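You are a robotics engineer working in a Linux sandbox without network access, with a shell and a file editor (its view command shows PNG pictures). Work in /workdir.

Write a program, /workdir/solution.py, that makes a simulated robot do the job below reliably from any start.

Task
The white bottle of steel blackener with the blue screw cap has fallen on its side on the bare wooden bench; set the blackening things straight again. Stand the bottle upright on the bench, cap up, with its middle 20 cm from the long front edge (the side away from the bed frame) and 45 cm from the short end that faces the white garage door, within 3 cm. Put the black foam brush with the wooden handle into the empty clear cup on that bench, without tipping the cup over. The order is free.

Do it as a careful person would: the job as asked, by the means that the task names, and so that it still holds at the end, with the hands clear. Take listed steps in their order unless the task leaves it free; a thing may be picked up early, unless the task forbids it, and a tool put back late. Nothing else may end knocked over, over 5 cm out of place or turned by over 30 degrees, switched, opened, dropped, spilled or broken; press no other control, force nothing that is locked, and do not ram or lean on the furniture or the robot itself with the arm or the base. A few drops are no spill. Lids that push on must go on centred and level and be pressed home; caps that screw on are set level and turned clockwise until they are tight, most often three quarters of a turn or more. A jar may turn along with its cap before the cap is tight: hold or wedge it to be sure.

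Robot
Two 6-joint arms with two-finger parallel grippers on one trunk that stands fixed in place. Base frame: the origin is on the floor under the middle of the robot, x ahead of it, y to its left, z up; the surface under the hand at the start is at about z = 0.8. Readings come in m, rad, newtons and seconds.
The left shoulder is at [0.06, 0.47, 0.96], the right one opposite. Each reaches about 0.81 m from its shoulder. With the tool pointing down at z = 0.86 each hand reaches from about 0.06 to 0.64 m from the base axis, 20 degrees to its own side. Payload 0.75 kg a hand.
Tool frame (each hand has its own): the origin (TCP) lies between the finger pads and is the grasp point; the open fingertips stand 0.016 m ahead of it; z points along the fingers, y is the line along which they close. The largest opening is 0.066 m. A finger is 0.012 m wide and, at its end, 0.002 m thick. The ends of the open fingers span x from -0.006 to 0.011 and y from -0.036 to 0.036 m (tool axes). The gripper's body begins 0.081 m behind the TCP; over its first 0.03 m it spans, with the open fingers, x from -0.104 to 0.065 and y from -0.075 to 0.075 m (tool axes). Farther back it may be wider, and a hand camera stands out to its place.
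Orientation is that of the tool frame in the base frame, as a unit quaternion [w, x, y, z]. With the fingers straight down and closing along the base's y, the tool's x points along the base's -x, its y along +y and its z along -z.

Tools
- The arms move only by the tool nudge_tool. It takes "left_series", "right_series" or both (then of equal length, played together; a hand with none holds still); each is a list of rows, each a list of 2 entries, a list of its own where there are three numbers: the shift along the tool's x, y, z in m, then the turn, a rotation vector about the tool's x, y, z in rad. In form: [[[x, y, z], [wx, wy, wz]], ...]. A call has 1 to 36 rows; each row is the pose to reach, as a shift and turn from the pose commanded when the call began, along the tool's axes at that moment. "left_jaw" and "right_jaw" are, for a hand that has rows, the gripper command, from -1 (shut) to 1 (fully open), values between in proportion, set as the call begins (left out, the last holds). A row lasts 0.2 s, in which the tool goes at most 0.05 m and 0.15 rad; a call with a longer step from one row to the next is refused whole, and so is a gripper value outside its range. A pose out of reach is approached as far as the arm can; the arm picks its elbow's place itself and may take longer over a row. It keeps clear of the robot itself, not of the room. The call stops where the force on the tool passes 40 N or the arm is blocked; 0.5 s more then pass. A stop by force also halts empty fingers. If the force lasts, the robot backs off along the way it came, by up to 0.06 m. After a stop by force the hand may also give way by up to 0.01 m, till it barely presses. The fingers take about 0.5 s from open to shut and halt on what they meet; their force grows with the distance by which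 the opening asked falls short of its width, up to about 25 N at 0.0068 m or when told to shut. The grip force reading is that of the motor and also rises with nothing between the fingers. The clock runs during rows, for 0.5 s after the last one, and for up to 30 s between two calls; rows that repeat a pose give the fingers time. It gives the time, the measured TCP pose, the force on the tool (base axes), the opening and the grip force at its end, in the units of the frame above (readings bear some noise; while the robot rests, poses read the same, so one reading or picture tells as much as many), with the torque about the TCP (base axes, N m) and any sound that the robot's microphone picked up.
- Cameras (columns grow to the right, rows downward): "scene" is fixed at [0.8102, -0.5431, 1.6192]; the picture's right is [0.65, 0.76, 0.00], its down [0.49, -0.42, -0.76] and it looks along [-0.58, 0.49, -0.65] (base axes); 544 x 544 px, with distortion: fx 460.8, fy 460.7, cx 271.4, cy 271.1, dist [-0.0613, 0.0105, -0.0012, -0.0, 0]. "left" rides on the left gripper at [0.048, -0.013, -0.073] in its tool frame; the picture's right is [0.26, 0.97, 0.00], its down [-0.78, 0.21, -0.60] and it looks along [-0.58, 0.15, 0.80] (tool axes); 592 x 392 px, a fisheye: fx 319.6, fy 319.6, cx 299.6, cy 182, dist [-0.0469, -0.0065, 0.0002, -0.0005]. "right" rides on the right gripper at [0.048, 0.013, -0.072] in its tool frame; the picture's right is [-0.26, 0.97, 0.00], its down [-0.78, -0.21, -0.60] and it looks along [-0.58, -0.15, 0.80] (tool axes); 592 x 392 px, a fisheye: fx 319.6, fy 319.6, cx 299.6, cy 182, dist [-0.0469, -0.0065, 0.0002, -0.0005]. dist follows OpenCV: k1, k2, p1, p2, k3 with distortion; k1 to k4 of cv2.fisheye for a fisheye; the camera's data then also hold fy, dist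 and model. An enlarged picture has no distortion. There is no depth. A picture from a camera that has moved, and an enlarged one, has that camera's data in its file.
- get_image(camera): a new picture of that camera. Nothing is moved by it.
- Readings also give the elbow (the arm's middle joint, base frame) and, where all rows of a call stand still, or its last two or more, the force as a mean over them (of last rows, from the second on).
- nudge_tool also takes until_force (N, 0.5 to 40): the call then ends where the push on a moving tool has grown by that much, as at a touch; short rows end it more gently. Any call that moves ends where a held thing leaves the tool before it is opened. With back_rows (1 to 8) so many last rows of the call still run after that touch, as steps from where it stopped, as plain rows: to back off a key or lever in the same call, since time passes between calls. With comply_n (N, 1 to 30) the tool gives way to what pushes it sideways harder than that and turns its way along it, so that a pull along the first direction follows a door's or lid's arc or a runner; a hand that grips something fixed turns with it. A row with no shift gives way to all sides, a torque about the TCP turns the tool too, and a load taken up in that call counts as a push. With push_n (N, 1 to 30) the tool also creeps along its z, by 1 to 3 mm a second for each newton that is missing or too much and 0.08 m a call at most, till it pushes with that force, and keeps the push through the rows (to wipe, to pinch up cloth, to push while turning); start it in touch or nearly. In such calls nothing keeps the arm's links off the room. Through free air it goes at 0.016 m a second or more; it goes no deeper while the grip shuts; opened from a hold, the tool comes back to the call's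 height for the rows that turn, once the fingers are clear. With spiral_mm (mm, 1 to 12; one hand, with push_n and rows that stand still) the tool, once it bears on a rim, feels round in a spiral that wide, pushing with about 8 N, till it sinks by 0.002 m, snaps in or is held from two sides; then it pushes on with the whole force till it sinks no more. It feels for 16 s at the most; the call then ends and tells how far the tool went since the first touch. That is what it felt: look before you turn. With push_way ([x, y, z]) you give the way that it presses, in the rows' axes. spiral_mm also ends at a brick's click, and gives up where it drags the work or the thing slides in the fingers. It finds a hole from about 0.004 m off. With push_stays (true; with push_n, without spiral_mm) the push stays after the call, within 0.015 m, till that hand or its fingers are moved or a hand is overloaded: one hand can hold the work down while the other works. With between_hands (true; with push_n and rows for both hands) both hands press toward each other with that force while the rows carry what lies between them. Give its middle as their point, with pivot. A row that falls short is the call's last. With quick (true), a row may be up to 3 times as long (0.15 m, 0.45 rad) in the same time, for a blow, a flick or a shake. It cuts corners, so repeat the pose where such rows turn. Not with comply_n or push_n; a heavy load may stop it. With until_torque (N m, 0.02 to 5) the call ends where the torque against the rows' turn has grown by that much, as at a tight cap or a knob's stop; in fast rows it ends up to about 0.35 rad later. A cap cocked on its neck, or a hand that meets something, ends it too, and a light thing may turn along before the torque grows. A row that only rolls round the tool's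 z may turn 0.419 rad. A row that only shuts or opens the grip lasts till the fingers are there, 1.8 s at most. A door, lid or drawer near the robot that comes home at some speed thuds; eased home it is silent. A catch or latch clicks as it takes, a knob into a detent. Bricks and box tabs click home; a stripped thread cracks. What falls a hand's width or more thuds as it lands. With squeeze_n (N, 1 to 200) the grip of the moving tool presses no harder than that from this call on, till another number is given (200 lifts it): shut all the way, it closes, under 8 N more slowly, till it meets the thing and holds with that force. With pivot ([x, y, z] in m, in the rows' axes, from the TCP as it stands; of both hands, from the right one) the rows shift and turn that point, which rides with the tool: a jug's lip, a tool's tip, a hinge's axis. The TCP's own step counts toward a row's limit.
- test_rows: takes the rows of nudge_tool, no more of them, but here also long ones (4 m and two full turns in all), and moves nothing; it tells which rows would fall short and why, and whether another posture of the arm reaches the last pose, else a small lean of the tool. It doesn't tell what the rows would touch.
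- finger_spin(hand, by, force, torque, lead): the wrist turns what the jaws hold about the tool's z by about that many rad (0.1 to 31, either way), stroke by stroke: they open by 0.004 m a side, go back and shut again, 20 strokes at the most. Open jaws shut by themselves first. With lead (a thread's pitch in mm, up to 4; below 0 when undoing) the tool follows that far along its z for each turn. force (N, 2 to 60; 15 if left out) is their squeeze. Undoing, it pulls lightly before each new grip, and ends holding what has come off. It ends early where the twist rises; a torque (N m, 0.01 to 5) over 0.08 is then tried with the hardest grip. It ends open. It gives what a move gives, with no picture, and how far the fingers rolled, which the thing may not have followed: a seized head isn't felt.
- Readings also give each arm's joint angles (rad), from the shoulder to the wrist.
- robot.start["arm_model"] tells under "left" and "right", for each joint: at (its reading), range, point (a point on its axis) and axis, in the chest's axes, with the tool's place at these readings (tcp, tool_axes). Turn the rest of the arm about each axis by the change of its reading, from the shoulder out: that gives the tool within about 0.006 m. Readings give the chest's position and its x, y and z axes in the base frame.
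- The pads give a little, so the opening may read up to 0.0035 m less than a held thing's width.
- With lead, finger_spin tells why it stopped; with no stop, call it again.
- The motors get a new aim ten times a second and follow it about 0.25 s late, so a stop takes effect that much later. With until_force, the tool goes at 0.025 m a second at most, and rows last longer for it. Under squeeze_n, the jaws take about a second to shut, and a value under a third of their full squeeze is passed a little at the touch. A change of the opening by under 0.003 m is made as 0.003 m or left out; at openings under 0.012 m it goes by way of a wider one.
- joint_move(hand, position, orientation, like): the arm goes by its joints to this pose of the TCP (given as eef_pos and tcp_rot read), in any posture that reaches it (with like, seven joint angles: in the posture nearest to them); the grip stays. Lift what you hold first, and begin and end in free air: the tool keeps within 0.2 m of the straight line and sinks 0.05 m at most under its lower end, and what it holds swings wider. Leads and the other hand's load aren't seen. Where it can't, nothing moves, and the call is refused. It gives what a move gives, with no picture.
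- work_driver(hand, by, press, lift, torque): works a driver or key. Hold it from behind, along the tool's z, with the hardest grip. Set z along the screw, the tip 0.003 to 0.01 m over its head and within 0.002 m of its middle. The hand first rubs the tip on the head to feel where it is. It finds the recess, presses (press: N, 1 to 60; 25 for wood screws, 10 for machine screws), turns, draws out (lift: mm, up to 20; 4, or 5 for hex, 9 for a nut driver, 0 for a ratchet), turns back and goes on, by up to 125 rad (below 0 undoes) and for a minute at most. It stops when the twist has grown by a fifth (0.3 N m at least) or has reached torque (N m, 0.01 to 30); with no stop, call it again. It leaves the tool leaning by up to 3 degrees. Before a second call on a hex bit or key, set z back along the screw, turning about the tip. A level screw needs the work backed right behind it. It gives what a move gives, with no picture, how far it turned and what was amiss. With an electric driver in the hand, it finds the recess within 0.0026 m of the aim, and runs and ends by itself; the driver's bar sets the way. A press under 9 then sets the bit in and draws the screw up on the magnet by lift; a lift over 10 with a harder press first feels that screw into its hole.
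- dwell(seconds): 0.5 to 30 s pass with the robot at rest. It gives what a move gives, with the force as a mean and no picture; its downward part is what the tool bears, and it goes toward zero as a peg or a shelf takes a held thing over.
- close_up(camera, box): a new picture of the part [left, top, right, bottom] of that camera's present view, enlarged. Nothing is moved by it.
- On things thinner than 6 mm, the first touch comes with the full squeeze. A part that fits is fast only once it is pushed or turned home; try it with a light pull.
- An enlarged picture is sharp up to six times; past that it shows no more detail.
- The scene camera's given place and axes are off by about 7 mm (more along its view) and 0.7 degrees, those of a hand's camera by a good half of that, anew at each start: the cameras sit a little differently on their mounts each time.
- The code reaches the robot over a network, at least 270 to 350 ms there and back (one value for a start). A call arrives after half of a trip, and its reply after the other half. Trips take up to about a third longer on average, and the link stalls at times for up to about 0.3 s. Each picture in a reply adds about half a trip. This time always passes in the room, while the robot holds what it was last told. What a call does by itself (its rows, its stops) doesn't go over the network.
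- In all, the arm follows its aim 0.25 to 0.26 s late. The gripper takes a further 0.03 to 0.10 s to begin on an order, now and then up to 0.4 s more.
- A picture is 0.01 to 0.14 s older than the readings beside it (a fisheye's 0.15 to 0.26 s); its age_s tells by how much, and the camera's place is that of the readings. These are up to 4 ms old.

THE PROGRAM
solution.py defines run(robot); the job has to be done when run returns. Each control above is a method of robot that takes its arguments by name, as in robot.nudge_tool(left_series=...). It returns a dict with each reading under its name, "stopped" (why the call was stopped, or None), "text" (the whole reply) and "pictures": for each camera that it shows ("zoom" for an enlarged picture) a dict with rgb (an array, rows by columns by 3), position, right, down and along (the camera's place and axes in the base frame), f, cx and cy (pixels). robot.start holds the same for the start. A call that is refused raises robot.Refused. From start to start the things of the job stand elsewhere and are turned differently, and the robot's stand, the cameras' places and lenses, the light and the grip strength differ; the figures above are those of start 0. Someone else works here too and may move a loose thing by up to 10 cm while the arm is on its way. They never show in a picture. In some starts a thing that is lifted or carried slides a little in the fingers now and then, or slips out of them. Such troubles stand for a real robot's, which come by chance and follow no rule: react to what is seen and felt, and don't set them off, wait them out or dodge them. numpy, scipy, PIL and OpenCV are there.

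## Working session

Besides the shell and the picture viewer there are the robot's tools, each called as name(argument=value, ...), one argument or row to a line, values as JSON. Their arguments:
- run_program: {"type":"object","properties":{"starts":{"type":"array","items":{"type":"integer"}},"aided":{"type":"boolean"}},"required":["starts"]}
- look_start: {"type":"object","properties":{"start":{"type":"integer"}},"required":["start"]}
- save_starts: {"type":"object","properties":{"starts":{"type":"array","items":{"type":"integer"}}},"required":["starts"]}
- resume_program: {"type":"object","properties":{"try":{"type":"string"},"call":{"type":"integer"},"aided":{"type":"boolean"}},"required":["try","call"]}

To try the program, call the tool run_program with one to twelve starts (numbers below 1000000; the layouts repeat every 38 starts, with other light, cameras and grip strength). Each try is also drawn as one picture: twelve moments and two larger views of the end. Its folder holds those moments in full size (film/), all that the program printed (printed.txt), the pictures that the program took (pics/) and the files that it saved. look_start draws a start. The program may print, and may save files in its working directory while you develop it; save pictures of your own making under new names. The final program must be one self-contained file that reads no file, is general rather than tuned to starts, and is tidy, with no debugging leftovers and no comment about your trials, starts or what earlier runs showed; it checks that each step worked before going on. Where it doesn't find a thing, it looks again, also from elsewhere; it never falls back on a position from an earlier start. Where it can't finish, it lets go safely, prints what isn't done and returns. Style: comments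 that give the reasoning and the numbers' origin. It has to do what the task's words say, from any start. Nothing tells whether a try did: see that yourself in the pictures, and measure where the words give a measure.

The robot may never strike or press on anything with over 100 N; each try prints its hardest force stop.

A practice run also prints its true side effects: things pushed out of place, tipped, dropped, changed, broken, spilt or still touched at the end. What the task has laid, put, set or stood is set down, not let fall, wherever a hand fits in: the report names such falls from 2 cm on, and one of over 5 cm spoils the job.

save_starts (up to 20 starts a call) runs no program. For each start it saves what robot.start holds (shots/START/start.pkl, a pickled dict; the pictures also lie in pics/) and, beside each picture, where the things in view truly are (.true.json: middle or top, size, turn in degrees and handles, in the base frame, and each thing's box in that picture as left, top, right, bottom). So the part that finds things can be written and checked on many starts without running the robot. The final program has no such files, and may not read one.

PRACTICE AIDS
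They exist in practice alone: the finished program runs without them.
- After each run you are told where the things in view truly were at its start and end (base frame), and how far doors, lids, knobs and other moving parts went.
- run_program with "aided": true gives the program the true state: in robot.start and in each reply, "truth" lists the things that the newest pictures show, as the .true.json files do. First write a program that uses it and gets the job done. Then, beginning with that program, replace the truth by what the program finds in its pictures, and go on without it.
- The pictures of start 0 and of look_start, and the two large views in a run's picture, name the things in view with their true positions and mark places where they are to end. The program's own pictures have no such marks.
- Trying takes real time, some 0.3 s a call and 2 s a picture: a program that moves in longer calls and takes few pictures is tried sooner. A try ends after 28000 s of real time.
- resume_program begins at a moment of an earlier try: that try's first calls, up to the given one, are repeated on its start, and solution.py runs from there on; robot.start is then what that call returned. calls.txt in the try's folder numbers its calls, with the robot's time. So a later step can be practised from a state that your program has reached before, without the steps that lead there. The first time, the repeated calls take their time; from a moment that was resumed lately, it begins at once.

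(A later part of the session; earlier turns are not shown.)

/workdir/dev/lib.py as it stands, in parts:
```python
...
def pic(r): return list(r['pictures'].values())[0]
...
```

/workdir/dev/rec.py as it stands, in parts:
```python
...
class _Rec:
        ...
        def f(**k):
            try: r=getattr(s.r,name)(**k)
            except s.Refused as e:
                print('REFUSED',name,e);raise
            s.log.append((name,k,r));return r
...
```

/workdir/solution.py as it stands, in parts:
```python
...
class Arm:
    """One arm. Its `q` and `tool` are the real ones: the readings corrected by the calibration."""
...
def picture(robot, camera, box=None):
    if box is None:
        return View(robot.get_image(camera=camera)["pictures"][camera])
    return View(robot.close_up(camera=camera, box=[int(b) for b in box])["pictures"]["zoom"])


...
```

```bash
cd /workdir && ls . src dev runs && cat src/a_geom.py src/b_grain.py
```

```text
.:
dev
pics
runs
shots
solution.py
src
start0

dev:
base.py
chk.py
e1.py
e2.py
e3.py
e4.py
kin.py
lib.py
m_scene0.png
m_scene12.png
m_scene24.png
m_scene36.png
mont.py
mot.py
o.png
pics.py
pnpbox.py
rec.py
t.py
t_fit.py
t_fit2.py
t_reg.py
t_reg2.py
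t_tip.py
t_tip2.py
tab.py
tex0.py

runs:
002_start1
004_start0
005_start6
006_start6
007_start0
007_start14
007_start20
007_start6
008_start23

src:
a_geom.py
b_grain.py
c_arm.py
import copy

import cv2
import numpy as np
from scipy import ndimage
from scipy.optimize import least_squares
from scipy.spatial.transform import Rotation

BENCH_Z = 0.8                      # height of the bench top (task text)
UP = np.array([0.0, 0.0, 1.0])


# ----------------------------------------------------------------- geometry

def unit(v):
    v = np.asarray(v, float)
    return v / (np.linalg.norm(v, axis=-1, keepdims=True) + 1e-12)


def turn(vector):
    """Rotation matrix of a rotation vector."""
    return Rotation.from_rotvec(vector).as_matrix()


def turn_vector(R):
    return Rotation.from_matrix(R).as_rotvec()


def heading(angle):
    """Level unit vector at this angle from the base's x axis."""
    return np.array([np.cos(angle), np.sin(angle), 0.0])


def frame(z, x):
    """Axes with the given z, and with x as near to the given one as that allows."""
    z = unit(z)
    x = unit(np.asarray(x, float) - z * np.dot(x, z))
    return np.array([x, np.cross(z, x), z]).T


def angle_between(a, b):
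    return float(np.arccos(np.clip(np.dot(unit(a), unit(b)), -1, 1)))


class Pose:
    """A place p and axes R; a @ b chains two poses, pose(points) maps points out of the pose's frame."""

    def __init__(self, p, R):
        self.p, self.R = np.array(p, float), np.array(R, float)

    def __matmul__(self, other):
        return Pose(self.p + self.R @ other.p, self.R @ other.R)

    def __call__(self, points):
        return self.p + np.asarray(points, float) @ self.R.T

    def inverse(self):
        return Pose(-self.R.T @ self.p, self.R.T)

    def shifted(self, shift):
        return Pose(self.p + shift, self.R)

    def nudged(self, six):
        """Shifted by six[:3] and turned on the spot by six[3:], both in the outer frame."""
        return Pose(self.p + six[:3], turn(six[3:]) @ self.R)

    def minus(self, other):
        """The six numbers that nudge `other` onto this pose."""
        return np.r_[self.p - other.p, turn_vector(self.R @ other.R.T)]


class View:
    """A picture with its lens and its camera's pose; `given` stays as the robot stated it."""

    def __init__(self, picture):
        self.rgb = np.ascontiguousarray(picture["rgb"][..., :3])
        u, _, vt = np.linalg.svd(np.array([picture["right"], picture["down"], picture["along"]], float).T)
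        self.pose = self.given = Pose(picture["position"], u @ vt)
        self.f = np.array([picture["f"], picture.get("fy", picture["f"])], float)
        self.c = np.array([picture["cx"], picture["cy"]], float)
        self.fisheye = picture.get("model") == "fisheye"
        self.k = np.zeros(5)
        dist = picture.get("dist")
        if dist is not None:
            self.k[:len(dist)] = dist

    def placed(self, pose):
        view = copy.copy(self)
        view.pose = pose
        return view

    def project(self, points):
        """Pixels of points; those out of the lens's sight land far outside the picture."""
        x, y, z = np.moveaxis((np.asarray(points, float) - self.pose.p) @ self.pose.R, -1, 0)
        k = self.k
        if self.fisheye:
            r = np.hypot(x, y) + 1e-12
            t = np.arctan2(r, z)
            t2 = np.minimum(t, 1.35) ** 2          # the polynomial folds back beyond the picture's corners
            s = t * (1 + t2 * (k[0] + t2 * (k[1] + t2 * (k[2] + t2 * k[3])))) / r
            a, b = s * x, s * y
        else:
            z = np.maximum(z, 1e-3)
            a, b = x / z, y / z
            r2 = np.minimum(a * a + b * b, 2.0)
            s = 1 + r2 * (k[0] + r2 * (k[1] + r2 * k[4]))
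            a, b = (a * s + 2 * k[2] * a * b + k[3] * (r2 + 2 * a * a),
                    b * s + k[2] * (r2 + 2 * b * b) + 2 * k[3] * a * b)
        return np.clip(np.stack([a, b], -1) * self.f + self.c, -1e4, 1e4)

    def lens_rays(self, pixels):
        """Unit rays of pixels in the camera's own axes."""
        a, b = np.moveaxis((np.asarray(pixels, float) - self.c) / self.f, -1, 0)
        k = self.k
        if self.fisheye:
            r = t = np.hypot(a, b) + 1e-12
            for _ in range(10):
                t2 = np.minimum(t, 1.35) ** 2
                t = r / (1 + t2 * (k[0] + t2 * (k[1] + t2 * (k[2] + t2 * k[3]))))
            return np.stack([np.sin(t) * a / r, np.sin(t) * b / r, np.cos(t)], -1)
        x, y = a, b
        for _ in range(8):
            r2 = x * x + y * y
            s = 1 + r2 * (k[0] + r2 * (k[1] + r2 * k[4]))
            x, y = ((a - 2 * k[2] * x * y - k[3] * (r2 + 2 * x * x)) / s,
                    (b - k[2] * (r2 + 2 * y * y) - 2 * k[3] * x * y) / s)
        return unit(np.stack([x, y, np.ones_like(x)], -1))

    def at_height(self, pixels, z):
        return hit_level(self.pose, self.lens_rays(pixels), z)

    def contains(self, pixels, margin=0):
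        h, w = self.rgb.shape[:2]
        u, v = np.moveaxis(np.asarray(pixels), -1, 0)
        return (u >= margin) & (u <= w - 1 - margin) & (v >= margin) & (v <= h - 1 - margin)


def hit_level(pose, lens_rays, z=BENCH_Z):
    """Where a camera's rays meet the level plane at height z."""
    d = lens_rays @ pose.R.T
    return pose.p + d * ((z - pose.p[2]) / np.minimum(d[..., 2], -1e-3))[..., None]


def sample(image, pixels, border=cv2.BORDER_CONSTANT):
    """Bilinear values of an image at any array of pixels."""
    pixels = np.asarray(pixels, np.float32)
    flat = pixels.reshape(-1, 2)
    rows = -(-len(flat) // 1024)
    padded = np.resize(flat, (rows * 1024, 2)).reshape(rows, 1024, 2)      # remap wants a 2-D layout
    out = cv2.remap(image, padded, None, cv2.INTER_LINEAR, borderMode=border)
    return out.reshape((-1,) + image.shape[2:])[:len(flat)].reshape(pixels.shape[:-1] + image.shape[2:])


def blur(image, sigma):
    return cv2.GaussianBlur(image, (0, 0), sigma)


def disc(radius):
    return cv2.getStructuringElement(cv2.MORPH_ELLIPSE, (2 * radius + 1, 2 * radius + 1))


def shrink(mask, radius):
    return cv2.erode(mask.astype(np.uint8), disc(radius)) > 0


def grow(mask, radius):
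    return cv2.dilate(mask.astype(np.uint8), disc(radius)) > 0


# ------------------------------------------- placing cameras by the wood's grain
#
# The hands' cameras point 2 to 6 degrees from where they are read, which is 1 to 3 cm on the
# bench. The grain and knots of the top lie in one known plane, so matching them between
# pictures gives each camera's real pose in one common frame.

CELL = 0.0015                      # m per cell of the view from above; knots are 4 to 15 mm
ORIGIN = np.array([0.15, -0.75])   # the view covers all that the arms can reach ahead of the stand
CELLS = (600, 1132)
PATCH = 44                         # cells; holds several grain lines yet bears a few degrees of turn


def cell_to_point(cells, z=BENCH_Z):
    xy = ORIGIN + np.asarray(cells, float) * CELL
    return np.concatenate([xy, np.full(xy.shape[:-1] + (1,), z)], -1)


def from_above(view, image, z=BENCH_Z):
    """`image`, taken in `view`, laid on the level plane z; and the m per pixel there (inf outside)."""
    coarse = np.stack(np.meshgrid(*[np.arange(1.5, n, 4) for n in CELLS], indexing="ij"), -1)
    points = cell_to_point(coarse, z)
    pixels = view.project(points).astype(np.float32)
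    distance = np.linalg.norm(points - view.pose.p, axis=-1)
    footprint = distance ** 2 / (view.f[0] * max(view.pose.p[2] - z, 1e-3))
    pixels = cv2.resize(pixels, CELLS[::-1])
    footprint = cv2.resize(footprint.astype(np.float32), CELLS[::-1])
    footprint[~view.contains(pixels, 2)] = np.inf
    return cv2.remap(image, pixels, None, cv2.INTER_LINEAR), footprint


class Grain:
    """Fine texture of the bright, edge-free parts of the bench, seen from above."""

    def __init__(self, texture, weight):
        self.texture, self.weight = texture, weight
        self.known = (weight > 0).astype(np.float32)

    @classmethod
    def of(cls, view):
        # Blue counts most: on pale wood it is the last channel to saturate.
        light = view.rgb.astype(np.float32) @ np.float32([0.15, 0.3, 0.55])
        near = (view.pose.p[2] - BENCH_Z) * 1.3 / view.f[0]
        light = blur(light, float(np.clip(0.4 * CELL / near, 0.3, 2.0)))
        top, footprint = from_above(view, light)
        seen = footprint < 0.006
        if seen.sum() < 500:
            return cls(np.zeros(CELLS, np.float32), np.zeros(CELLS, np.float32))
        log = np.log(top + 5)
        knotless = cv2.morphologyEx(log, cv2.MORPH_CLOSE, disc(4))
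        edge = cv2.morphologyEx(knotless, cv2.MORPH_GRADIENT, disc(2)) > 0.16
        bright = knotless > np.percentile(log[seen], 85) - 0.6
        known = shrink(seen & bright & ~edge & (top < 251), 2).astype(np.float32)
        if known.sum() < 500:
            return cls(np.zeros(CELLS, np.float32), np.zeros(CELLS, np.float32))

        def mean(sigma):
            return blur(log * known, sigma) / (blur(known, sigma) + 1e-4)

        detail = mean(1.0) - mean(4.0)
        typical = np.median(np.abs(detail[known > 0])) + 1e-4
        return cls(np.tanh(detail / (7 * typical)) * known, known / np.maximum(footprint, CELL) ** 2)

    @classmethod
    def merged(cls, grains):
        weight = sum(g.weight for g in grains)
        return cls(sum(g.texture * g.weight for g in grains) / (weight + 1e-9), weight)


def likeness_maps(grain, reference, reach):
    """Centres of patches of `grain`, and their correlation with `reference` for shifts within `reach` cells."""
    half, centres, maps = PATCH // 2, [], []
    texture = np.pad(reference.texture, reach)
    known = np.pad(reference.known, reach)
    filled = cv2.blur(grain.known, (PATCH, PATCH))
    stride = half if grain.known.sum() > 25 * PATCH ** 2 else half * 2 // 3
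    for i in range(half, CELLS[0] - half, stride):
        for j in range(half, CELLS[1] - half, stride):
            if filled[i, j] < 0.45:
                continue
            own = np.s_[i - half:i + half, j - half:j + half]
            wide = np.s_[i - half:i + half + 2 * reach, j - half:j + half + 2 * reach]
            if known[wide].mean() < 0.15:
                continue
            t, m = grain.texture[own], grain.known[own]

            def corr(a, b):
                return np.maximum(cv2.matchTemplate(a, b, cv2.TM_CCORR), 0)

            # The constant keeps small or blank overlaps from scoring by chance.
            power = np.sqrt(corr(known[wide], t * t) * corr(texture[wide] ** 2, m)) + 6.0
            maps.append(cv2.matchTemplate(texture[wide], t, cv2.TM_CCORR) / power)
            centres.append(np.array(ndimage.center_of_mass(t * t + 1e-6 * m)) + (i - half, j - half))
    return np.array(centres).reshape(-1, 2), np.array(maps, np.float32)


def peak_of(likeness, around=None, within=None):
    """Best shift of a likeness map to a fraction of a cell, and the root of its sharpness; or None."""
    reach = len(likeness) // 2
    search = likeness
    if around is not None:
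        i, j = np.ogrid[-reach:reach + 1, -reach:reach + 1]
        search = np.where(np.hypot(i - around[0], j - around[1]) <= within, likeness, -1)
    i, j = np.unravel_index(np.argmax(search), search.shape)
    if search[i, j] < 0.33 or not (0 < i < 2 * reach and 0 < j < 2 * reach):
        return None
    n = likeness[i - 1:i + 2, j - 1:j + 2].astype(float)
    cross = (n[0, 2] + n[2, 0] - n[0, 0] - n[2, 2]) / 4
    bend = np.array([[2 * n[1, 1] - n[0, 1] - n[2, 1], cross], [cross, 2 * n[1, 1] - n[1, 0] - n[1, 2]]])
    if n.max() > n[1, 1] or np.linalg.eigvalsh(bend)[0] < 0.003:
        return None
    slope = np.array([n[2, 1] - n[0, 1], n[1, 2] - n[1, 0]]) / 2
    shift = np.array([i, j]) - reach + np.clip(np.linalg.solve(bend, slope), -1, 1)
    return shift, np.linalg.cholesky(bend).T * n[1, 1]


class Ties:
    """Rays of one camera with the places on the bench where a reference shows the same grain."""

    def __init__(self, pose, centres, peaks):
        kept = [k for k, peak in enumerate(peaks) if peak is not None]
        shifts = np.array([peaks[k][0] for k in kept]).reshape(-1, 2)
        self.rays = unit(pose.inverse()(cell_to_point(centres[kept])))
        self.places = cell_to_point(centres[kept] + shifts)
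        # A clean peak (sharpness near 0.1) is good to about 0.6 mm.
        self.weights = np.array([peaks[k][1] for k in kept]).reshape(-1, 2, 2) / 0.00015

    def __len__(self):
        return len(self.rays)

    def misfit(self, pose, places=None):
        miss = hit_level(pose, self.rays) - (self.places if places is None else places)
        return np.einsum("nij,nj->ni", self.weights, miss[:, :2])


def softened(misfit):
    """Residuals whose squares follow Cauchy's loss, so that false ties pull little."""
    square = (misfit ** 2).sum(-1, keepdims=True) + 1e-9
    return (misfit * np.sqrt(2 * np.log1p(square / 2) / square)).ravel()


def close_ties(view, reference, grain=None):
    centres, maps = likeness_maps(grain or Grain.of(view), reference, 5)
    return Ties(view.pose, centres, [peak_of(m) for m in maps])


HAND_DOUBT = np.r_[[0.012] * 3, [0.06] * 3]       # of a hand camera's stated pose (task text), m and rad
SCENE_DOUBT = np.r_[[0.007] * 3, [0.012] * 3]


def register(view, reference):
    """The view moved to where its grain fits the reference, and the pose's spread in m; or None."""
    reach, start = 48, view.pose
    centres, maps = likeness_maps(Grain.of(view), reference, reach)
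    peaks = [peak_of(m) for m in maps]
    ties = Ties(start, centres, peaks)
    if len(ties) < 3:
        return None
    # Any two best peaks give a turn of the camera; keep the turn that most patches agree with.
    rays = unit(start.inverse()(cell_to_point(centres)))
    lenient = np.array([cv2.dilate(m, disc(3)) for m in maps])
    rng = np.random.default_rng(0)
    best = (0, None)
    for _ in range(min(300, len(ties) ** 2)):
        pair = rng.choice(len(ties), 2, replace=False)
        own, wanted = ties.rays[pair] @ start.R.T, unit(ties.places[pair] - start.p)
        if angle_between(*own) < 0.12 or abs(angle_between(*own) - angle_between(*wanted)) > 0.05:
            continue
        spin = frame(wanted.sum(0), wanted[0]) @ frame(own.sum(0), own[0]).T
        if np.linalg.norm(turn_vector(spin)) > 0.25:
            continue
        shifts = (hit_level(Pose(start.p, spin @ start.R), rays)[:, :2] - ORIGIN) / CELL - centres
        i, j = np.clip(np.round(shifts).astype(int) + reach, 0, 2 * reach).T
        score = (np.maximum(lenient[np.arange(len(maps)), i, j] - 0.25, 0) ** 2).sum()
        if score > best[0]:
            best = (score, shifts, Pose(start.p, spin @ start.R))
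    if best[1] is None:
        return None
    ties, pose = Ties(start, centres, [peak_of(m, s, 5) for m, s in zip(maps, best[1])]), best[2]
    for round_ in range(3):
        if len(ties) < 5:
            return None
        slack = (4.0, 1.5, 1.0)[round_]          # the first ties come from a skewed view and are rough
        fit = least_squares(lambda six: np.r_[softened(ties.misfit(start.nudged(six)) / slack), six / HAND_DOUBT],
                            pose.minus(start), x_scale=HAND_DOUBT, max_nfev=40)
        pose = start.nudged(fit.x)
        if round_ < 2:
            ties = close_ties(view.placed(pose), reference)
    good = (np.linalg.norm(ties.misfit(pose), axis=1) < 2).sum()
    if good < 8 or good < 0.5 * len(ties) or np.linalg.norm(fit.x[:3]) > 0.05:
        return None
    placed = view.placed(pose)
    placed.ties, placed.good = len(ties), good
    placed.spread = float(np.sqrt(np.trace(np.linalg.inv(fit.jac.T @ fit.jac)[:3, :3])))
    return placed


def adjust(cameras):
    """Refine together the poses of cameras, each a list of views that share one pose.

    Two pictures of a plane fix its slope, and the hands' known places fix the scale, so this
    also takes out most of the error in the scene camera's stated pose.
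    """
    grains = [Grain.merged([Grain.of(v) for v in views]) for views in cameras]
    poses = [views[0].pose for views in cameras]
    given = [views[0].given for views in cameras]
    doubt = np.array([HAND_DOUBT if views[0].fisheye else SCENE_DOUBT for views in cameras])
    links = []
    for a in range(len(cameras)):
        for b in range(a):
            if (grains[a].known * grains[b].known).sum() > 2 * PATCH ** 2:
                ties = close_ties(cameras[a][0], grains[b], grains[a])
                if len(ties) >= 4:
                    links.append((a, b, ties, unit(poses[b].inverse()(ties.places))))

    def residuals(x):
        now = [g.nudged(six) for g, six in zip(given, x.reshape(-1, 6) * doubt)]
        out = [x]
        for a, b, ties, rays in links:
            # Judged in camera a's picture: judged on the bench, shrinking everything would pay.
            seen = hit_level(poses[a], now[a].inverse()(hit_level(now[b], rays)))
            out.append(softened(ties.misfit(poses[a], seen) / 1.5))
        return np.concatenate(out)

    x = np.array([p.minus(g) for p, g in zip(poses, given)]) / doubt
    x = least_squares(residuals, x.ravel(), max_nfev=25).x.reshape(-1, 6) * doubt
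    return [[v.placed(g.nudged(six)) for v in views] for views, g, six in zip(cameras, given, x)]
```

```bash
cd /workdir && cat src/c_arm.py dev/e4.py dev/rec.py dev/lib.py dev/mont.py dev/pics.py
```

```text
# --------------------------------------------------------------------- arms

OPEN = 0.066                       # widest opening of the fingers, m
# Angles used here: azimuth, lean of the upper arm, elbow, forearm roll, wrist bend, wrist twist.
# The limits lie inside the joints' ranges, and keep the elbow and wrist off their straight
# (singular) postures, where the robot could pick another posture than the planned one.
LOW = np.array([-1.9, -0.85, 0.35, -2.0, 0.30, -2.92])
HIGH = np.array([1.9, 1.25, 2.60, 2.0, 2.12, 2.92])
# Corner of a fingertip that is nearest the hand's camera, in tool axes (text and pictures).
TIP_CORNER = np.array([0.0084, OPEN / 2, 0.0155])


def about(axis, angles):
    """Stack of rotations about y (axis 1) or z (axis 2)."""
    i, j = (2, 0) if axis == 1 else (0, 1)
    R = np.zeros(np.shape(angles) + (3, 3))
    R[..., axis, axis] = 1
    R[..., i, i] = R[..., j, j] = np.cos(angles)
    R[..., j, i] = np.sin(angles)
    R[..., i, j] = -R[..., j, i]
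    return R


def between(a, b, step=0.04):
    """Straight way from angles a to angles b, without a."""
    n = int(np.abs(b - a).max() / step) + 1
    return a + (b - a) * (np.arange(1, n + 1) / n)[:, None]


class Arm:
    """One arm. Its `q` and `tool` are the real ones: the readings corrected by the calibration."""

    def __init__(self, robot, side):
        self.robot, self.side, self.sign = robot, side, 1 if side == "left" else -1
        model, chest = robot.start["arm_model"][side], np.array(robot.start["chest position"])
        shoulder, elbow, wrist = (chest + model["point"][k] for k in (1, 3, 5))
        self.shoulder = shoulder
        self.links = np.linalg.norm(np.diff([shoulder, elbow, wrist, chest + model["tcp"]], axis=0), axis=1)
        self.offsets = np.zeros(6)                    # real minus read angles
        self.to_tool = Pose(np.zeros(3), np.eye(3))   # real tool in the frame at the chain's end
        self.to_camera = None
        self.fixes = []                               # (read angles, registered view)
        self.note(robot.start)
        self.command = self.read
        self.stated_mount = self.read.inverse() @ View(robot.start["pictures"][side]).given

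    def note(self, reply):
        w, x, y, z = reply[self.side + "_tcp_rot"]
        self.read = Pose(reply[self.side + "_eef_pos"], Rotation.from_quat([x, y, z, w]).as_matrix())
        self.gap = reply[self.side + "_finger_gap"]
        self.force = np.array(reply[self.side + "_contact_force"])

    def chain(self, q):
        """End of the chain (places, axes), elbows and wrists for any stack of angles."""
        q = np.asarray(q, float)
        base = about(2, q[..., 0])
        fore = base @ about(1, q[..., 1] + q[..., 2])
        R = fore @ about(2, q[..., 3]) @ about(1, q[..., 4]) @ about(2, q[..., 5])
        elbow = self.shoulder + self.links[0] * (base @ about(1, q[..., 1]))[..., 2]
        wrist = elbow + self.links[1] * fore[..., 2]
        return wrist + self.links[2] * R[..., 2], R, elbow, wrist

    def solve(self, p, R):
        """Angles for the chain's end at places p with axes R; the elbow's is 0 where out of reach."""
        upper, fore, last = self.links
        w = p - last * R[..., 2] - self.shoulder
        out = np.hypot(w[..., 0], w[..., 1])
        elbow = np.arccos(np.clip((out ** 2 + w[..., 2] ** 2 - upper ** 2 - fore ** 2) / (2 * upper * fore), -1, 1))
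        azimuth = np.arctan2(w[..., 1], w[..., 0])
        lean = np.arctan2(out, w[..., 2]) - np.arctan2(fore * np.sin(elbow), upper + fore * np.cos(elbow))
        M = np.swapaxes(about(2, azimuth) @ about(1, lean + elbow), -1, -2) @ R
        return np.stack([azimuth, lean, elbow, np.arctan2(M[..., 1, 2], M[..., 0, 2]),
                         np.arccos(np.clip(M[..., 2, 2], -1, 1)), np.arctan2(M[..., 2, 1], -M[..., 2, 0])], -1)

    def angles(self, tools):
        """Real angles for a list of real tool poses."""
        back = self.to_tool.inverse()
        R = np.array([t.R for t in tools])
        return self.solve(np.array([t.p for t in tools]) + R @ back.p, R @ back.R)

    def tool_at(self, q):
        return Pose(*self.chain(q)[:2]) @ self.to_tool

    def camera_at(self, q):
        return Pose(*self.chain(q)[:2]) @ (self.to_camera or self.stated_mount)

    @property
    def q(self):
        return self.solve(self.read.p, self.read.R) + self.offsets

    @property
    def tool(self):
        return self.tool_at(self.q)

    def rows_to(self, way, pace):
        """Commanded poses along a way of real angles, at `pace` m and three times as many rad a row."""
        p, R = self.chain(np.vstack([self.solve(self.command.p, self.command.R), way - self.offsets]))[:2]
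        turns = np.arccos(np.clip((np.einsum("nij,nij->n", R[1:], R[:-1]) - 1) / 2, -1, 1))
        angles = self.solve(p, R)
        steps = np.maximum(np.linalg.norm(np.diff(p, axis=0), axis=1) / pace, turns / min(0.13, 3 * pace + 0.03))
        clock = np.r_[0, np.cumsum(np.maximum(steps, np.abs(np.diff(angles, axis=0)).max(1) / 0.16) + 1e-6)]
        n = int(np.ceil(clock[-1] * 1.05))
        times = np.arange(1, n + 1) / n * clock[-1]
        angles = np.stack([np.interp(times, clock, a) for a in angles.T], -1)
        return [Pose(p, R) for p, R in zip(*self.chain(angles)[:2])]


def play(moves, **options):
    """Run {arm: commanded poses} together. Returns why the robot stopped early, or None."""
    length = max(len(poses) for poses in moves.values()) + 1          # the extra row lets the arm catch up
    for first in range(0, length, 36):
        call, ends = dict(options), {}
        for arm, poses in moves.items():
            part = (poses + poses[-1:] * length)[first:min(first + 36, length)]
            steps = [arm.command.inverse() @ pose for pose in part]
            call[arm.side + "_series"] = [[s.p.tolist(), turn_vector(s.R).tolist()] for s in steps]
            ends[arm] = part[-1]
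        reply = arm.robot.nudge_tool(**call)
        for arm, end in ends.items():
            arm.note(reply)
            arm.command = arm.read if reply["stopped"] else end      # a stop resets the robot's aim
        if reply["stopped"]:
            return reply["stopped"]
    return None


def picture(robot, camera, box=None):
    if box is None:
        return View(robot.get_image(camera=camera)["pictures"][camera])
    return View(robot.close_up(camera=camera, box=[int(b) for b in box])["pictures"]["zoom"])


def calibrate(arms, free_map):
    """Fit each arm's joint offsets and camera mount to its registered pictures.

    With free_map the map may also slide, turn and scale on the bench; the returned function
    carries a pose of the old map into the new one.
    """
    middle = np.array([0.4, 0.0, BENCH_Z])
    # Wrist joints bear most of the 2 to 6 degrees; the mount is off by about 4 mm and 0.4 degrees.
    doubt = np.r_[[0.015] * 3, [0.05] * 3, [0.004] * 3, [0.007] * 3]
    map_doubt = np.array([0.02, 0.02, 0.02, 0.01]) * (1 if free_map else 0)

    def carried(x):
        dx, dy, yaw, scale = x[:4] * map_doubt
        Q = turn(UP * yaw)
        return lambda pose: Pose(middle + (dx, dy, 0) + (1 + scale) * Q @ (pose.p - middle), Q @ pose.R)

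    def residuals(x):
        out, carry = [x], carried(x)
        for arm, own in zip(arms, x[4:].reshape(-1, 12) * doubt):
            mount = arm.stated_mount.nudged(own[6:])
            for read, view in arm.fixes:
                miss = (Pose(*arm.chain(read + own[:6])[:2]) @ mount).minus(carry(view.pose))
                # The model follows the registered poses to about 1 mm and 0.15 degrees.
                spread = np.hypot(view.spread, 0.001)
                out.append(softened(miss[None] / np.r_[[spread] * 3, [2.5 * spread] * 3] / 2.5) * 2.5)
        return np.concatenate(out)

    x = least_squares(residuals, np.zeros(4 + 12 * len(arms)), max_nfev=30).x
    carry = carried(x)
    for arm, own in zip(arms, x[4:].reshape(-1, 12) * doubt):
        arm.offsets, arm.to_camera = own[:6], arm.stated_mount.nudged(own[6:])
        arm.fixes = [(read, view.placed(carry(view.pose))) for read, view in arm.fixes]
    return carry


def find_fingers(arm, views):
    """Place the real tool by the corners of the open fingertips in the hand's own pictures.

    Returns the mask of the pixels that the fingers hide.
    """
    # The fingers are dark in every picture, while each spot behind them is bright in some.
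    light = np.max([blur(v.rgb.astype(np.float32).mean(2), 0.7) for v in views], axis=0)
    own = views[0].placed(arm.to_camera)
    corners, found = np.array([TIP_CORNER * (1, side, 1) for side in (-1, 1)]), []
    for corner in corners:
        u, v = np.round(own.project(corner)).astype(int) - 35
        crop = cv2.resize(light[v:v + 71, u:u + 71], None, fx=4, fy=4, interpolation=cv2.INTER_CUBIC)
        rows, columns = np.nonzero(crop <= np.percentile(crop, [3, 80]).mean())
        k = np.argmax(-np.sign(corner[1]) * 0.5 * columns - 0.85 * rows)     # farthest up and inward
        found.append((u + (columns[k] - 1.5) / 4, v + (rows[k] - 1.5) / 4))
    fit = least_squares(lambda d: np.r_[(own.project(corners + d) - found).ravel(), d / 0.004], np.zeros(3))
    if np.abs(fit.fun[:4]).max() < 3 and np.linalg.norm(fit.x) < 0.009:
        arm.to_tool = Pose(fit.x, np.eye(3))
    return light

SURVEY=[((0.30,0.47,1.16),(0,0,-1),180),
        ((0.26,0.22,1.17),(0.3,0.0,-1),175),
        ((0.37,0.17,1.16),(0.15,-0.3,-1),100),
        ((0.52,0.37,1.15),(0.35,-0.3,-1),60),
        ((0.40,0.30,1.15),(0.25,0.35,-1),-125)]
def run(robot):
    arms=[Arm(robot,s) for s in('left','right')]
    sc=View(robot.start['pictures']['scene'])
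    for y in(-0.25,0.05,0.35):
        P=np.array([0.47,y,0.82]);h=0.24*sc.f[0]/np.linalg.norm(P-sc.pose.p);uv=np.clip(sc.project(P),h,543-h)
        picture(robot,'scene',np.r_[uv-h,uv+h])
    for k,(p,z,az) in enumerate(SURVEY):
        mv={}
        for a in arms:
            m=np.array([1,a.sign,1])
            q=a.angles([Pose(m*p,frame(m*z,m*heading(np.radians(az))))])[0]
            if k==0:print(end='')
            mv[a]=a.rows_to(between(a.q,q),0.045)
        st=play(mv)
        if st:print('STOP',st)
        for a in arms:picture(robot,a.side)
        if k in(1,2):picture(robot,'right',[110,0,490,230])
    mv={a:a.rows_to(between(a.q,a.angles([Pose([0.3,0.47*a.sign,1.16],frame([0,0,-1],[-1,0,0]))])[0]),0.045) for a in arms}
    play(mv)
    picture(robot,'scene')


# ---- development only
import pickle as _pk
class _Rec:
    def __init__(s,robot):
        s.r=robot;s.start=robot.start;s.Refused=robot.Refused;s.log=[('start',{},robot.start)]
    def __getattr__(s,name):
        def f(**k):
            try: r=getattr(s.r,name)(**k)
            except s.Refused as e:
                print('REFUSED',name,e);raise
            s.log.append((name,k,r));return r
        return f
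_run=run
def run(robot):
    R=_Rec(robot)
    try:_run(R)
    finally:_pk.dump(R.log,open('log.pkl','wb'))
import glob,sys
sys.path.insert(0,'/workdir/dev')
for f in sorted(glob.glob('/workdir/src/*.py')): exec(compile(open(f).read(),f,'exec'))
from mont import mont
import pickle,json,time
np.set_printoptions(precision=3,suppress=True,linewidth=160)
def pic(r): return list(r['pictures'].values())[0]
def bgr(v): return v.rgb[...,::-1].copy()
import sys,cv2,numpy as np
def mont(files,out,cols,scale=1.0,labels=None):
    ims=[cv2.imread(f) if isinstance(f,str) else f for f in files]
    ims=[cv2.resize(i,None,fx=scale,fy=scale,interpolation=cv2.INTER_AREA if scale<1 else cv2.INTER_CUBIC) for i in ims]
    h=max(i.shape[0] for i in ims);w=max(i.shape[1] for i in ims)
    rows=(len(ims)+cols-1)//cols
    M=np.zeros((rows*h,cols*w,3),np.uint8)
    for k,i in enumerate(ims):
        r,c=divmod(k,cols);M[r*h:r*h+i.shape[0],c*w:c*w+i.shape[1]]=i
        if labels: cv2.putText(M,str(labels[k]),(c*w+5,r*h+20),0,0.6,(0,255,255),2)
    cv2.imwrite(out,M)
import sys,glob;sys.path.insert(0,'/workdir/dev')
from mont import mont
import os
d=sys.argv[1];cols=int(sys.argv[2]) if len(sys.argv)>2 else 4;sc=float(sys.argv[3]) if len(sys.argv)>3 else 0.8
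f=sorted(x for x in glob.glob(d+'/pics/*.png') if '/000_' not in x)
if len(sys.argv)>4: f=eval('f['+sys.argv[4]+']')
mont(f,'/workdir/dev/o.png',cols,sc,[os.path.basename(x)[:-4] for x in f])
```

```bash
cd /workdir && ls runs/008_start23 runs/008_start23/pics && python dev/pics.py runs/008_start23 4 0.65
```

```text
runs/008_start23:
calls.txt
film
film.png
log.pkl
pics
printed.txt
solution.py

runs/008_start23/pics:
000_left.json
000_left.png
000_right.json
000_right.png
000_scene.json
000_scene.png
001_zoom.json
001_zoom.png
002_zoom.json
002_zoom.png
003_zoom.json
003_zoom.png
005_left.json
005_left.png
006_right.json
006_right.png
009_left.json
009_left.png
010_right.json
010_right.png
011_zoom.json
011_zoom.png
013_left.json
013_left.png
015_right.json
015_right.png
016_zoom.json
016_zoom.png
018_left.json
018_left.png
019_right.json
019_right.png
022_left.json
022_left.png
023_right.json
023_right.png
025_scene.json
025_scene.png
```

View /workdir/dev/o.png

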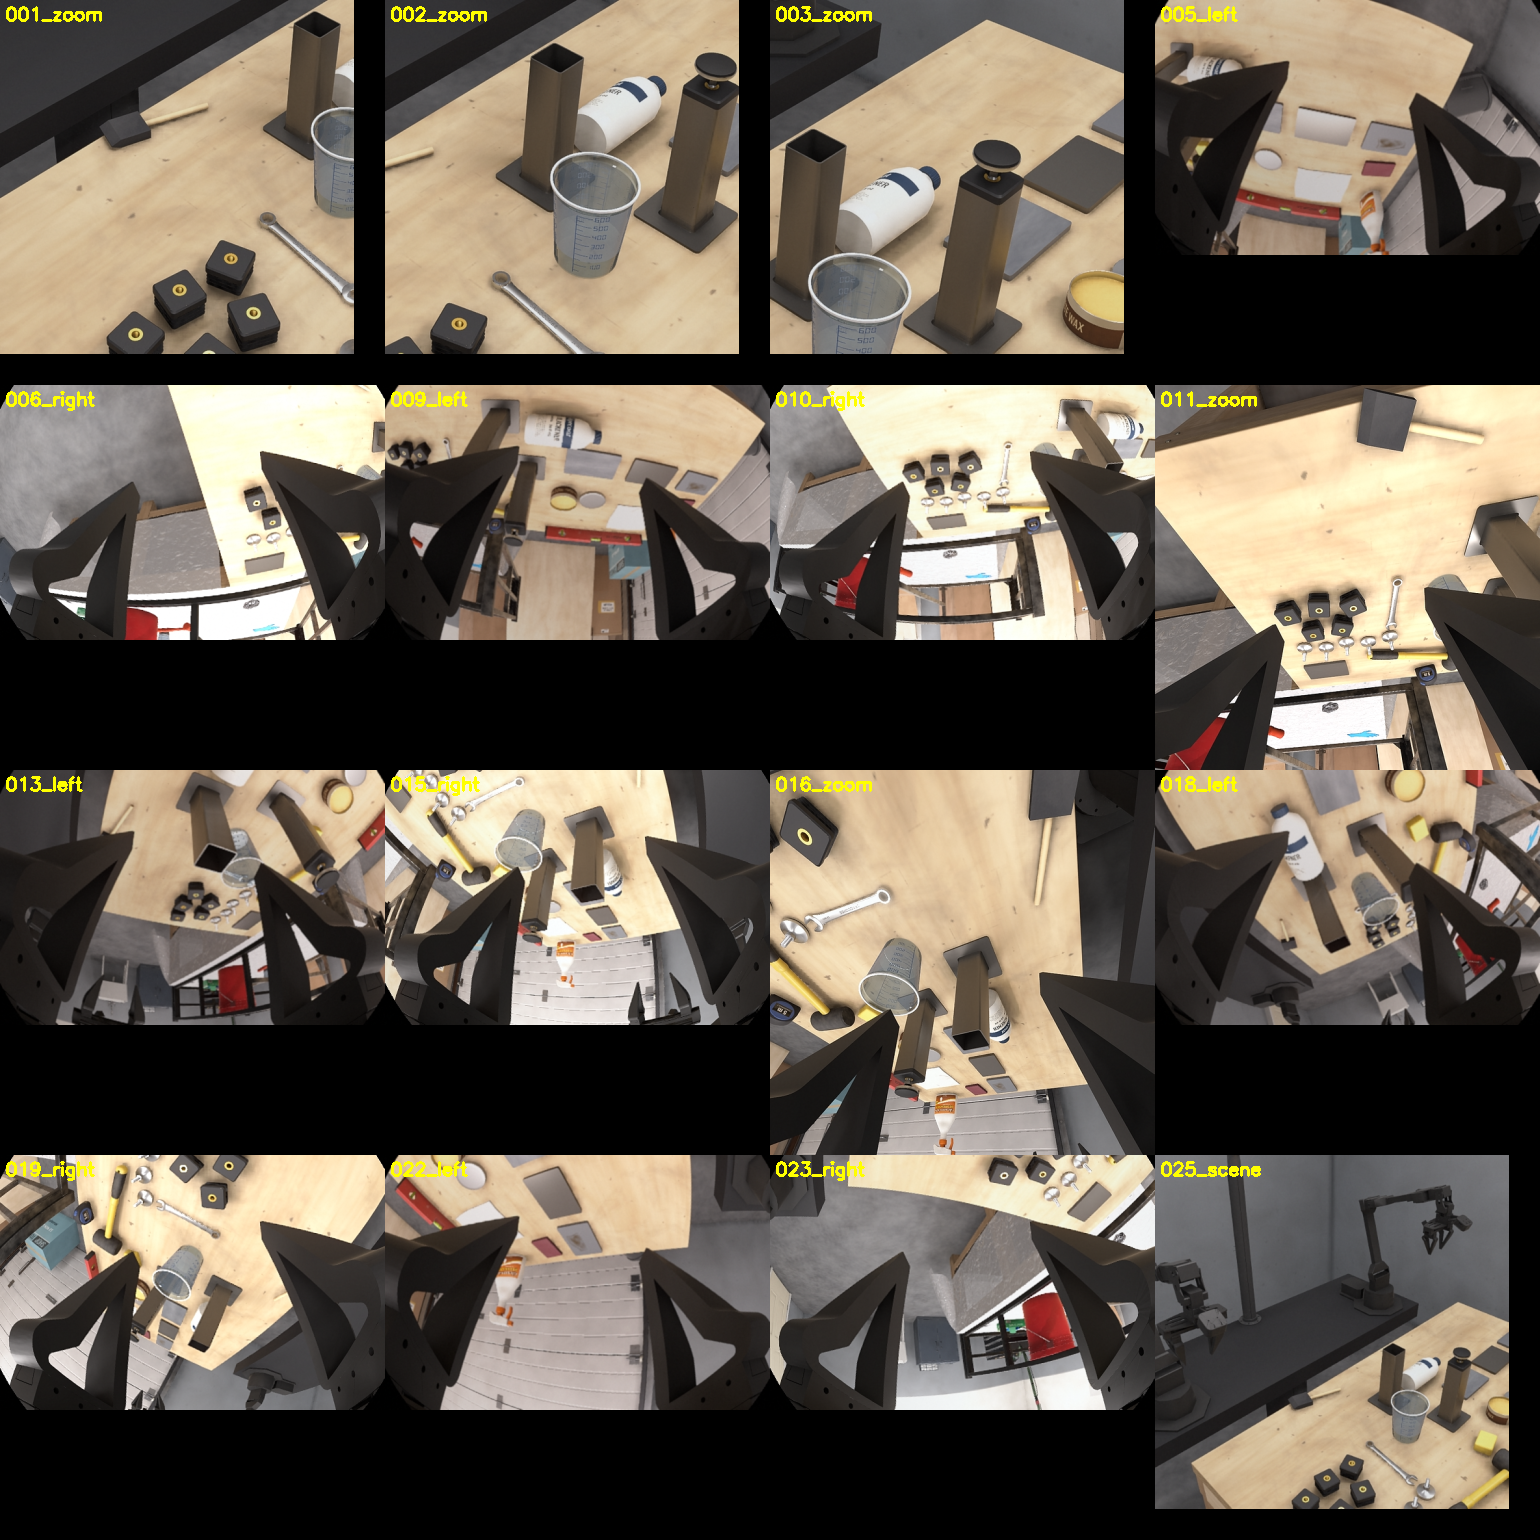

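```bash
cd /workdir && cat runs/008_start23/calls.txt | head -30; python - <<'E'
exec(open('dev/lib.py').read())
L=pickle.load(open('runs/008_start23/log.pkl','rb'))
for n,k,r in L:
    if n in('close_up',):
        p=pic(r);print(k,p['rgb'].shape,{a:b for a,b in p.items() if a not in('rgb','right','down','along')})
print(L[-1][2]['text'])
print(L[-2][2]['text'])
E
```

```text
1 0.2 s close_up
2 0.6 s close_up
3 1.1 s close_up
4 3.7 s nudge_tool
5 4.1 s get_image
6 4.6 s get_image
7 7.2 s nudge_tool
8 7.5 s get_image
9 8.0 s get_image
10 8.5 s close_up
11 11.9 s nudge_tool
12 12.3 s get_image
13 12.7 s get_image
14 13.2 s close_up
15 16.2 s nudge_tool
16 16.6 s get_image
17 17.0 s get_image
18 23.2 s nudge_tool
19 23.5 s get_image
20 24.0 s get_image
21 27.4 s nudge_tool
22 27.7 s get_image
{'camera': 'scene', 'box': [132, 281, 393, 543]} (544, 544, 3) {'position': array([ 1.087, -0.823,  1.734]), 'f': 1381.8, 'cx': 290.5, 'cy': -20.3, 'age_s': 0.046}
{'camera': 'scene', 'box': [254, 261, 485, 492]} (544, 544, 3) {'position': array([ 1.087, -0.823,  1.734]), 'f': 1569.4, 'cx': 40.8, 'cy': 23.3, 'age_s': 0.039}
{'camera': 'scene', 'box': [341, 216, 543, 417]} (544, 544, 3) {'position': array([ 1.087, -0.823,  1.734]), 'f': 1788.0, 'cx': -184.5, 'cy': 149.4, 'age_s': 0.039}
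{'camera': 'right', 'box': [110, 0, 490, 230]} (592, 592, 3) {'position': array([ 0.189, -0.214,  1.223]), 'f': 356.0, 'cx': 294.9, 'cy': 406.2, 'age_s': 0.214}
{'camera': 'right', 'box': [110, 0, 490, 230]} (592, 592, 3) {'position': array([ 0.337, -0.236,  1.211]), 'f': 356.0, 'cx': 294.9, 'cy': 406.2, 'age_s': 0.201}
taken
t: 27.4
left_eef_pos: [0.3045, 0.4717, 1.1578]
left_tcp_rot: [-0.002, -0.001, 1.0, -0.006]
left_contact_force: [11.5, -1.1, 8.1]
left_wrist_torque: [0.08, -0.26, 0.06]
left_finger_gap: 0.0661
left_gripper_force: 0.1
left_joint angles: [-0.017, -0.326, 0.0, 1.578, 0.012, 1.894, -0.012]
left_elbow: [0.02, 0.469, 1.263]
right_eef_pos: [0.3039, -0.4691, 1.1585]
right_tcp_rot: [-0.001, 0.0, 1.0, -0.004]
right_contact_force: [11.2, 1.7, 8.1]
right_wrist_torque: [-0.07, -0.47, -0.04]
right_finger_gap: 0.0661
right_gripper_force: 0.0
right_joint angles: [0.009, -0.328, 0.0, 1.576, -0.007, 1.895, 0.005]
right_elbow: [0.0201, -0.4699, 1.2629]
left joints allow a turn about the tool's z of: [2.967, -2.967]
right joints allow a turn about the tool's z of: [2.967, -2.967]
chest position: [-0.0001, -0.0, 0.9601]
chest axes: [[1.0, 0.0, 0.0], [0.0, 1.0, 0.0], [0.0, 0.0, 1.0]]
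```

```bash
cd /workdir && cat > dev/e4.py <<'E'

SURVEY=[((0.30,0.47,1.16),(0,0,-1),180),
        ((0.26,0.22,1.17),(0.3,0.0,-1),175),
        ((0.37,0.17,1.16),(0.15,-0.3,-1),100),
        ((0.52,0.37,1.15),(0.35,-0.3,-1),60),
        ((0.40,0.30,1.15),(0.25,0.35,-1),-125)]
def run(robot):
    arms=[Arm(robot,s) for s in('left','right')]
    for b in([0,0,592,392],[60,0,540,230],[60,0,540,120],[110,0,490,230],[110,0,490,120],[150,0,450,200],[200,0,400,200]):
        v=picture(robot,'left',b);print(b,v.rgb.shape,v.f,v.c,np.degrees(np.arctan(np.r_[-v.c,591-v.c]/v.f[0])).round(1))
E
cat src/a_*.py src/b_*.py src/c_*.py dev/e4.py dev/rec.py > solution.py
```

```text
(no output)
```

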